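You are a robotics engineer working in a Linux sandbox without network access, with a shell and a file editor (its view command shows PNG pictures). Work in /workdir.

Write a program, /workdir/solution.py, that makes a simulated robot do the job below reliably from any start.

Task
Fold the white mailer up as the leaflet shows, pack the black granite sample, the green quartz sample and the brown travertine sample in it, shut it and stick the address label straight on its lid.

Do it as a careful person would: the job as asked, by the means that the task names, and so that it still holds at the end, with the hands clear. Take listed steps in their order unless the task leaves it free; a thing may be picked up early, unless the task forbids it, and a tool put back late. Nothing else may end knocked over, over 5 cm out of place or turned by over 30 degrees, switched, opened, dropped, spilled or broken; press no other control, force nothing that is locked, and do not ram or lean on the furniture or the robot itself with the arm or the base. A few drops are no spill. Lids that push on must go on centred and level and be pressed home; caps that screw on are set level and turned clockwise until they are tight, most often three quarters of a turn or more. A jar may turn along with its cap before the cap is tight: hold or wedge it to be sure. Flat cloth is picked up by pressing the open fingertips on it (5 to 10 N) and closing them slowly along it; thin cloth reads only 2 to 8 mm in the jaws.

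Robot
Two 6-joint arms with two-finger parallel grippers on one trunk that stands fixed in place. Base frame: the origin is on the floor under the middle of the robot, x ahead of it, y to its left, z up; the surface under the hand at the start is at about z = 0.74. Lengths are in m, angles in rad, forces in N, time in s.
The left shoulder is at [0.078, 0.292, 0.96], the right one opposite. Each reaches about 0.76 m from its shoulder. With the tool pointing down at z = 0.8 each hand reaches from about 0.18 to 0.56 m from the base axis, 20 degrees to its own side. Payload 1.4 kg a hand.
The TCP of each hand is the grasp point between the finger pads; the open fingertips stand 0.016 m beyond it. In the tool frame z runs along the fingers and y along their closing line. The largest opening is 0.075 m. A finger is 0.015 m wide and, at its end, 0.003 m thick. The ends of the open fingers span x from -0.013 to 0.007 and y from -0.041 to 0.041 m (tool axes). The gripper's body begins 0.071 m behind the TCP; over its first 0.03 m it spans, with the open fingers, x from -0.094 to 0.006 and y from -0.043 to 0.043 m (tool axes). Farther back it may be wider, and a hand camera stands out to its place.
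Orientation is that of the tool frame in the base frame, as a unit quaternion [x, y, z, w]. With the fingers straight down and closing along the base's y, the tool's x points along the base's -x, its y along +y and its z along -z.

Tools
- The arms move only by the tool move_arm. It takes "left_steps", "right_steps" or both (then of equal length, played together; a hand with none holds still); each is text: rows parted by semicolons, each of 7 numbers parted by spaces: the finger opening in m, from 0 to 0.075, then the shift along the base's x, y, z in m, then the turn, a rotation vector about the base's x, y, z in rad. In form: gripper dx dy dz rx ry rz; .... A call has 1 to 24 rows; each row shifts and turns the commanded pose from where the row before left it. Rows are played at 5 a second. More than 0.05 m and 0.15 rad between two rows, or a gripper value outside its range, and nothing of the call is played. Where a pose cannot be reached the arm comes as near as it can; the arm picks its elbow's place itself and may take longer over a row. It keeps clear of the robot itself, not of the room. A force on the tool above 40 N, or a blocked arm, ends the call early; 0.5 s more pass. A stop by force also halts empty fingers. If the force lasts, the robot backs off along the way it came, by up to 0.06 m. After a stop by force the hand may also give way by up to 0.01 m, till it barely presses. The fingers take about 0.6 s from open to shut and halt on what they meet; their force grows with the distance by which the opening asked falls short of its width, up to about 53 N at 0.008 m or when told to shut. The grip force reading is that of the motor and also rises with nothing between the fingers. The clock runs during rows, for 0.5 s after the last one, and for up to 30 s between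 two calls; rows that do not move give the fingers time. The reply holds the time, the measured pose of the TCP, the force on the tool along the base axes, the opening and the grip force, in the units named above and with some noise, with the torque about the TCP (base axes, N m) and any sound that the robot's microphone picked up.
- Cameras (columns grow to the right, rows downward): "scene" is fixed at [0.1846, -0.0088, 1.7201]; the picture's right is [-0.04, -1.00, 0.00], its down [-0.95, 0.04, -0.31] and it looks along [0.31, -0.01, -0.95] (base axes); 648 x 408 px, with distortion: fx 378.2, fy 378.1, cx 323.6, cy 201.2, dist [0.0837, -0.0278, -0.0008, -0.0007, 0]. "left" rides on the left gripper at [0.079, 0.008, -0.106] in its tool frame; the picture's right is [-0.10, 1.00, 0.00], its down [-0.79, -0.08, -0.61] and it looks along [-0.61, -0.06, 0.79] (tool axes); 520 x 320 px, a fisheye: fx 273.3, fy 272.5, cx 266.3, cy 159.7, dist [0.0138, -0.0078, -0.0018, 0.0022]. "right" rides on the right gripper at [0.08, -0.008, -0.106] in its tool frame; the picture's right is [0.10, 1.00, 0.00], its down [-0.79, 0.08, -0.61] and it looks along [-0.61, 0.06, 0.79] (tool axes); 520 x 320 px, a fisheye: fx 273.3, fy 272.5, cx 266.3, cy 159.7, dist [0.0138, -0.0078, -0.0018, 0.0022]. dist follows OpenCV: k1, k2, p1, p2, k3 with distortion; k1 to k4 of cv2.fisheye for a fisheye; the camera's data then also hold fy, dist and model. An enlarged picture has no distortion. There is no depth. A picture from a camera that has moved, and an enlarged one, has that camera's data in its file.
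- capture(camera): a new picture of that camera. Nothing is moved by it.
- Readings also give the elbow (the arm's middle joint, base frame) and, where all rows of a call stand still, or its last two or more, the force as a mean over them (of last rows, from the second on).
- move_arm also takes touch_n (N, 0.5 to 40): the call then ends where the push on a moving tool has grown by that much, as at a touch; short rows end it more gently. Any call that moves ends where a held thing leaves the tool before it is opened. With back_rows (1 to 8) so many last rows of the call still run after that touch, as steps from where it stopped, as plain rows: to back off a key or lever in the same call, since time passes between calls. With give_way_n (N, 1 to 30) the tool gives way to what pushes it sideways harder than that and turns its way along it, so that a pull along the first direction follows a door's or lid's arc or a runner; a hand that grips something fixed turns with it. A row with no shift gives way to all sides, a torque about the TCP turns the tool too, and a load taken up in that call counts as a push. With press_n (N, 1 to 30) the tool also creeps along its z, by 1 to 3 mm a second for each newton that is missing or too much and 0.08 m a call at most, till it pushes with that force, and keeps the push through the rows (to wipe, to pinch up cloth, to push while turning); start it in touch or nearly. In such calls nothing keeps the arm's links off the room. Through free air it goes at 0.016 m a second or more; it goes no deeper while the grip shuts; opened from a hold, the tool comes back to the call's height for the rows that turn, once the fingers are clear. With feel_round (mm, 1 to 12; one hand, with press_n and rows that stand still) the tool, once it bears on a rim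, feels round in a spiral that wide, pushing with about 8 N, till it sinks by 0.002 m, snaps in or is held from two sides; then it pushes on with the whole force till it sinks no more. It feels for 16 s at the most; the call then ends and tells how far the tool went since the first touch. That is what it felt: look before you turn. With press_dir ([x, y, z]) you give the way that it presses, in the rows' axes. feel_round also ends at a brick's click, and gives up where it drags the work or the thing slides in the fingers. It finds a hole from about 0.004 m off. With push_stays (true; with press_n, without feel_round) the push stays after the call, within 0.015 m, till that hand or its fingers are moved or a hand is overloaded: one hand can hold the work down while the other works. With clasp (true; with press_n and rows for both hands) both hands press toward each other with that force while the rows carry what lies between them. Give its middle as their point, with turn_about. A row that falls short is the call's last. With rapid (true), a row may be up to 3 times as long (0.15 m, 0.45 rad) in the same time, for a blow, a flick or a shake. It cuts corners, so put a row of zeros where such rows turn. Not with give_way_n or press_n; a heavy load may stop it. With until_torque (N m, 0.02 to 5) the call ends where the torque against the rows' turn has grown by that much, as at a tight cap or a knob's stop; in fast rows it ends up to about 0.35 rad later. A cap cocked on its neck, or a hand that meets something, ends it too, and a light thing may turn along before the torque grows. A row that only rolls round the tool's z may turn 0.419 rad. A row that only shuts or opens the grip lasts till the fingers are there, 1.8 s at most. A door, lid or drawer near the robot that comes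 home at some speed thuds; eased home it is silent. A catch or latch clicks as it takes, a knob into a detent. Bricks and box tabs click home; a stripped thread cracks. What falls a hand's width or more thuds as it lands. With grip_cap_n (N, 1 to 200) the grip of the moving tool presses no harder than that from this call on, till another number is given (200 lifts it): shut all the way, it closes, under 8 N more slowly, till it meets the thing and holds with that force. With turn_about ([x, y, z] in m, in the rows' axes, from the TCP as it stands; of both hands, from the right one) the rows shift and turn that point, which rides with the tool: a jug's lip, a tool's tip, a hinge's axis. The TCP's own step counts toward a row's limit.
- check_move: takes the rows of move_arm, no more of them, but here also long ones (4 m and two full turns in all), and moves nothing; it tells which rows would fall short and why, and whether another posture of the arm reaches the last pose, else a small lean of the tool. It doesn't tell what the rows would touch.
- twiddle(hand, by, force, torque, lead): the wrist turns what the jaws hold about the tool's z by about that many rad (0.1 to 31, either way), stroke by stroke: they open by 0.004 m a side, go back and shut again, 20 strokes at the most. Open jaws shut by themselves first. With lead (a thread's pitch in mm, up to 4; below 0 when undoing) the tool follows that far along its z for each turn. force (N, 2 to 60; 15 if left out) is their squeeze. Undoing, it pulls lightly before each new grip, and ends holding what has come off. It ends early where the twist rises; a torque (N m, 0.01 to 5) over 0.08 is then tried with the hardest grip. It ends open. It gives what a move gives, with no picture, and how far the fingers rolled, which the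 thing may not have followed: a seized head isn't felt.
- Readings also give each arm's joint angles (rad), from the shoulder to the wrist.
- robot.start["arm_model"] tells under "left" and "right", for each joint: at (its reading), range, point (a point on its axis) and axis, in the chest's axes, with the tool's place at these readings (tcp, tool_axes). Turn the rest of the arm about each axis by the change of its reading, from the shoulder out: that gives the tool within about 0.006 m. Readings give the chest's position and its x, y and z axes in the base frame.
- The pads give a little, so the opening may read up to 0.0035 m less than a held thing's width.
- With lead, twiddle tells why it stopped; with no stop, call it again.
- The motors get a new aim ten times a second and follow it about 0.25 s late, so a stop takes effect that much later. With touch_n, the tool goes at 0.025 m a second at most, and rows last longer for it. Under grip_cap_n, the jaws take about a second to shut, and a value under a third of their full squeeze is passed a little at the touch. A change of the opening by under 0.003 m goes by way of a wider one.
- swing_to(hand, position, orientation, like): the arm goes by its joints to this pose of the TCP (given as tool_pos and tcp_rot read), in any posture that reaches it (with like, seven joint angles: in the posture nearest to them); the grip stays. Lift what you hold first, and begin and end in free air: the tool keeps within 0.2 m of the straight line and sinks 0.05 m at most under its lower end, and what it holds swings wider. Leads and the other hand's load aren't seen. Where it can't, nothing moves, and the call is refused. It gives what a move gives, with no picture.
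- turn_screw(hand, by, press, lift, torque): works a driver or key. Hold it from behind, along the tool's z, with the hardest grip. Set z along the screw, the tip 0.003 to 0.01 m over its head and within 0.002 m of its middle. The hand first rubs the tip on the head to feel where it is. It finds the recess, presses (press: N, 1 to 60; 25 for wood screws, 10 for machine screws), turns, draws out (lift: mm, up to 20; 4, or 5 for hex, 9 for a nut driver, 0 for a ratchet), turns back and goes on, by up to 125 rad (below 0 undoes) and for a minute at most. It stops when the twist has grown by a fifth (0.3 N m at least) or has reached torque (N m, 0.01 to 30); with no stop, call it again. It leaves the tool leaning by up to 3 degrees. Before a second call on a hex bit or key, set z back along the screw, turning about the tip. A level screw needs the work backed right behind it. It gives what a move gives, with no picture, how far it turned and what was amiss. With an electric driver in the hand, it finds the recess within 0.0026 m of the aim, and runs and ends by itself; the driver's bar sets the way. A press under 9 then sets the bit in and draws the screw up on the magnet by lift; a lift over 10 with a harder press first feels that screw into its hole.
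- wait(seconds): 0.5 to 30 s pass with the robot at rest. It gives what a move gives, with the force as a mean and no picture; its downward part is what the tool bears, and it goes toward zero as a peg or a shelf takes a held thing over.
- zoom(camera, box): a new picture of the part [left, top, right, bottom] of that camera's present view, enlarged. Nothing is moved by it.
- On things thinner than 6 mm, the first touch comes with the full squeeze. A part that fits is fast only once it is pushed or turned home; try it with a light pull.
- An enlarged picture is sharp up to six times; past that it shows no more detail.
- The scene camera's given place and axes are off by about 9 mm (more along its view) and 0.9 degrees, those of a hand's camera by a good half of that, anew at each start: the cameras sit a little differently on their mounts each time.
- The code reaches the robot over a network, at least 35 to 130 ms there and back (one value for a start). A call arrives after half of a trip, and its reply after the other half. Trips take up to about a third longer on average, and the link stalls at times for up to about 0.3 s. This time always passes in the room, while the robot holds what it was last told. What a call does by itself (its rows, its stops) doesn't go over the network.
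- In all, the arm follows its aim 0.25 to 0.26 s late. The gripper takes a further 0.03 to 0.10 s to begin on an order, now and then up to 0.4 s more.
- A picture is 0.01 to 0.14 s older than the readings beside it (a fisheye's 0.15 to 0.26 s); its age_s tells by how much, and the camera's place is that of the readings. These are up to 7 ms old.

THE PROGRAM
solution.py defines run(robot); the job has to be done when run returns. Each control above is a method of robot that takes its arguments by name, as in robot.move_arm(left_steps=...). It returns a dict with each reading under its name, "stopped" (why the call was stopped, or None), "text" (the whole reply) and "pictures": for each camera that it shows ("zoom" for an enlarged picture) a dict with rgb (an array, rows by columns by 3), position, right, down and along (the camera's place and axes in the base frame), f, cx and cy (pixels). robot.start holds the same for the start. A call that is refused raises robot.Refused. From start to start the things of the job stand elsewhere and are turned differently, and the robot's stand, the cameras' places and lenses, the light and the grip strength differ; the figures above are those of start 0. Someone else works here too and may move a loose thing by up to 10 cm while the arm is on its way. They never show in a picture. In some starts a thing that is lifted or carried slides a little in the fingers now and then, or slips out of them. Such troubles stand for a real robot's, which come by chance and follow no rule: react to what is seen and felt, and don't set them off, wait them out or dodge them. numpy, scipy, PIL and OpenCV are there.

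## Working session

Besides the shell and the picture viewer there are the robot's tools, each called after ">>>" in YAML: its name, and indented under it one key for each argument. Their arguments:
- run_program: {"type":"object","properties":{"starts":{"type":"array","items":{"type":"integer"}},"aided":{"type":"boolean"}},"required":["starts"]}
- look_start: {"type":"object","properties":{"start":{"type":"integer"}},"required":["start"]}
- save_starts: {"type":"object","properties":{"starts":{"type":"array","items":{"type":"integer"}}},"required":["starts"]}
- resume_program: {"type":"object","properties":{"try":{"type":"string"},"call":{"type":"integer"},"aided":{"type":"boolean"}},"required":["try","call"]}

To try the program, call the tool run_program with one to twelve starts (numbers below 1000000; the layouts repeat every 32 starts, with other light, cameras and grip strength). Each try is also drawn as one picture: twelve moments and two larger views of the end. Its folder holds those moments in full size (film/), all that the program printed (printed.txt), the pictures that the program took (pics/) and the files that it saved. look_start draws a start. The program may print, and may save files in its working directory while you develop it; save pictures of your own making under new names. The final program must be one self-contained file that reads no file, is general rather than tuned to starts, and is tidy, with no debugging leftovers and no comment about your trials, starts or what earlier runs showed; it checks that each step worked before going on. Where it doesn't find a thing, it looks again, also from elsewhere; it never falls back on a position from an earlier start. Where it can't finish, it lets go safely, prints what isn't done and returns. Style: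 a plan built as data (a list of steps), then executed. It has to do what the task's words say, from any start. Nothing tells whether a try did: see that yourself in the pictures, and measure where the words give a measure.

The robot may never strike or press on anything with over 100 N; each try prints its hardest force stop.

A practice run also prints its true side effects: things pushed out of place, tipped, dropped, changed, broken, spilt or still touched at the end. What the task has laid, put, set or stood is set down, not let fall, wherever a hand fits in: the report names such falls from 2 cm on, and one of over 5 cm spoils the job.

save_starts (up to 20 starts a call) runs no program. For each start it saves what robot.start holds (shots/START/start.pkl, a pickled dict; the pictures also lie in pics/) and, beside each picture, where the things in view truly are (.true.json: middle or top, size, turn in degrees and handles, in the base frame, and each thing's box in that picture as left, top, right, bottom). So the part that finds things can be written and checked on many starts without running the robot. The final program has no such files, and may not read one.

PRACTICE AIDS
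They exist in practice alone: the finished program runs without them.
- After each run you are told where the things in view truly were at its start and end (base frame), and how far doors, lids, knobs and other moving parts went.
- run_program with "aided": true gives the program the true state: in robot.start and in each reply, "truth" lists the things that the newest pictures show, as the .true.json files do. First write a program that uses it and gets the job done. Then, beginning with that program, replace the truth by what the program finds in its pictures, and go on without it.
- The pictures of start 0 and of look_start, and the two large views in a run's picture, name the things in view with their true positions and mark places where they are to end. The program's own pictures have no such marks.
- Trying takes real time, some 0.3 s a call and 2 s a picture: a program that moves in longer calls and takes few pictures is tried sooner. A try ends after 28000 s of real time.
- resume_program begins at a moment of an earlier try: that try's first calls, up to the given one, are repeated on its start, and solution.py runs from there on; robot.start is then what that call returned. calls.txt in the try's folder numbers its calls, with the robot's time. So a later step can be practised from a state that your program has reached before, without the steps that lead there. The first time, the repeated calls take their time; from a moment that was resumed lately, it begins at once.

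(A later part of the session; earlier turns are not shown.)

```bash
cd /workdir
awk 'NR%8==1' /tmp/load.txt | tr '\n' ';'; echo; for d in runs/096_*; do echo "## ${d##*_start} $(grep '== ' $d/log.txt | tail -1 | cut -c1-80)"; grep "TROUBLE" $d/log.txt | cut -c1-170; done
```

```text
07:14:51 1.19 399;07:18:51 0.87 1493;07:22:51 1.60 1622;07:26:51 0.20 1608;07:30:52 0.53 1561;07:34:52 0.81 1586;07:38:52 0.28 1511;07:42:52 0.33 1574;07:46:52 0.52 1394;07:50:52 0.41 690;07:54:53 0.62 397;07:58:53 0.01 306;08:02:53 0.00 310;
## 64 [485 793s] == 100 place_box cpu68 wall1865
[472 769s] TROUBLE the mailer is not in sight tuck_lid:104 check_bend:70 look:54 require:11
[482 788s] TROUBLE the mailer is not in sight place_box:30 move_box:14 approach:61 look:54 require:11
[493 797s] TROUBLE the mailer is not in sight place_box:30 move_box:14 approach:61 look:54 require:11
## 65 [387 676s] == 90 pack_stone brown travertine sample cpu51 wall1546
[369 655s] TROUBLE the brown travertine sample cannot be gripped pack_stone:190 pick_stone:47 require:11
[383 676s] TROUBLE the brown travertine sample cannot be gripped pack_stone:190 pick_stone:47 require:11
[397 697s] TROUBLE the brown travertine sample cannot be gripped pack_stone:190 pick_stone:47 require:11
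## 66 [517 838s] == 100 place_box cpu72 wall1830
[501 824s] TROUBLE the mailer is not in sight tuck_lid:86 approach:61 look:54 require:11
[513 838s] TROUBLE the mailer is not in sight place_box:28 look:54 require:11
[525 848s] TROUBLE the mailer is not in sight place_box:30 move_box:14 approach:61 look:54 require:11
## 68 [605 951s] == 100 place_box cpu90 wall2069
[132 186s] TROUBLE stopped in row 3 (left hand): the force on the tool passed its limit at 40 N (the readings are from after the  slide_blank:66 <genexpr>:66 slide_once:5
[592 937s] TROUBLE the mailer is not in sight tuck_lid:104 check_bend:70 look:54 require:11
[601 951s] TROUBLE the left hand cannot take a pose place_box:30 move_box:14 approach:60 travel:42 travel:261
[608 951s] TROUBLE the mailer is not in sight place_box:28 look:54 require:11
## 69 [447 737s] == 70 pack_stone black granite sample cpu65 wall1669
[420 699s] TROUBLE the mailer is not in sight pack_stone:192 approach:61 look:54 require:11
[442 734s] TROUBLE stopped in row 1 (right hand): the held thing left the tool; the commanded pose is now the measured one pack_stone:192 approach:60 travel:42 travel:265
[461 754s] TROUBLE the mailer is not in sight pack_stone:192 approach:61 look:54 require:11
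## 70 [227 419s] == 43 fold_ear right back cpu49 wall991
[191 351s] TROUBLE the right front ear has not stayed in fold_ear:214 require:11
[221 406s] TROUBLE stopped in row 3 (right hand): the force on the tool passed its limit at 40 N (the readings are from after the fold_ear:205 go:248 move:53 move:225
[240 438s] TROUBLE stopped in row 3 (right hand): the force on the tool passed its limit at 40 N (the readings are from after the fold_ear:205 go:248 move:53 move:225
## 71 [564 897s] == 102 start_wings cpu80 wall1931
[541 869s] TROUBLE the mailer is not in sight tuck_lid:90 approach:61 look:54 require:11
[556 893s] TROUBLE the mailer is not in sight start_wings:64 approach:61 look:54 require:11
[575 909s] TROUBLE the mailer is not in sight start_wings:64 approach:61 look:54 require:11
## 72 [557 915s] == 90 pack_stone brown travertine sample cpu84 wall1992
[93 141s] TROUBLE a finger has come down on the black granite sample clear_stones:151 park_stone:108 pick_stone:62 require:11
[108 167s] TROUBLE a finger has come down on the black granite sample clear_stones:151 park_stone:108 pick_stone:62 require:11
[250 430s] TROUBLE the left front ear has not stayed in fold_ear:214 require:11
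[448 760s] TROUBLE the right hand has missed the black granite sample pack_stone:190 pick_stone:64 grip:292
[520 858s] TROUBLE the mailer is not in sight pack_stone:192 approach:61 look:54 require:11
[546 897s] TROUBLE the mailer is not in sight pack_stone:192 approach:61 look:54 require:11
[571 933s] TROUBLE the mailer is not in sight pack_stone:192 approach:61 look:54 require:11
## 74 [576 961s] == 100 place_box cpu80 wall2102
[557 937s] TROUBLE the mailer is not in sight tuck_lid:104 check_bend:70 look:54 require:11
[571 957s] TROUBLE the mailer is not in sight place_box:30 move_box:14 approach:61 look:54 require:11
[584 966s] TROUBLE the mailer is not in sight place_box:30 move_box:14 approach:61 look:54 require:11
## 75 [152 216s] == 30 survey cpu30 wall456
[65 92s] TROUBLE the left hand has missed the green quartz sample clear_stones:151 park_stone:108 pick_stone:64 grip:292
[147 206s] TROUBLE the left hand has missed the side of the blank fold_ends:186 take_up:109 grip:292
[159 220s] TROUBLE a sample is not in sight survey:149 find_stones:138 require:11
## 77 [547 888s] == 100 place_box cpu86 wall1908
[78 118s] TROUBLE the left hand has missed the black granite sample clear_stones:151 park_stone:108 pick_stone:64 grip:292
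[293 508s] TROUBLE the mailer is not in sight lock_side:343 roll_side:327 brace_walls:288 approach:61 look:54 require:11
[531 873s] TROUBLE the mailer is not in sight tuck_lid:86 approach:61 look:54 require:11
[543 888s] TROUBLE the mailer is not in sight place_box:28 look:54 require:11
[550 888s] TROUBLE the mailer is not in sight place_box:28 look:54 require:11
## 79 [479 797s] == 70 pack_stone black granite sample cpu66 wall1738
[447 751s] TROUBLE a finger has come down on the black granite sample pack_stone:190 pick_stone:62 require:11
[468 777s] TROUBLE the mailer is not in sight pack_stone:192 approach:61 look:54 require:11
[493 817s] TROUBLE the mailer is not in sight pack_stone:192 approach:61 look:54 require:11
```

```bash
cd /workdir; ls; wc -l src/*
```

```text
dev
lg.sh
mont.py
pics
runs
shots
solution.py
src
start0
   215 src/a_geom.py
   296 src/b_arms.py
   410 src/c_eyes.py
   137 src/d_things.py
   178 src/e_ways.py
   161 src/f_job.py
   158 src/g_places.py
   195 src/h_stones.py
   364 src/i_fold.py
   148 src/j_lid.py
    39 src/y_plan.py
  2301 total
```

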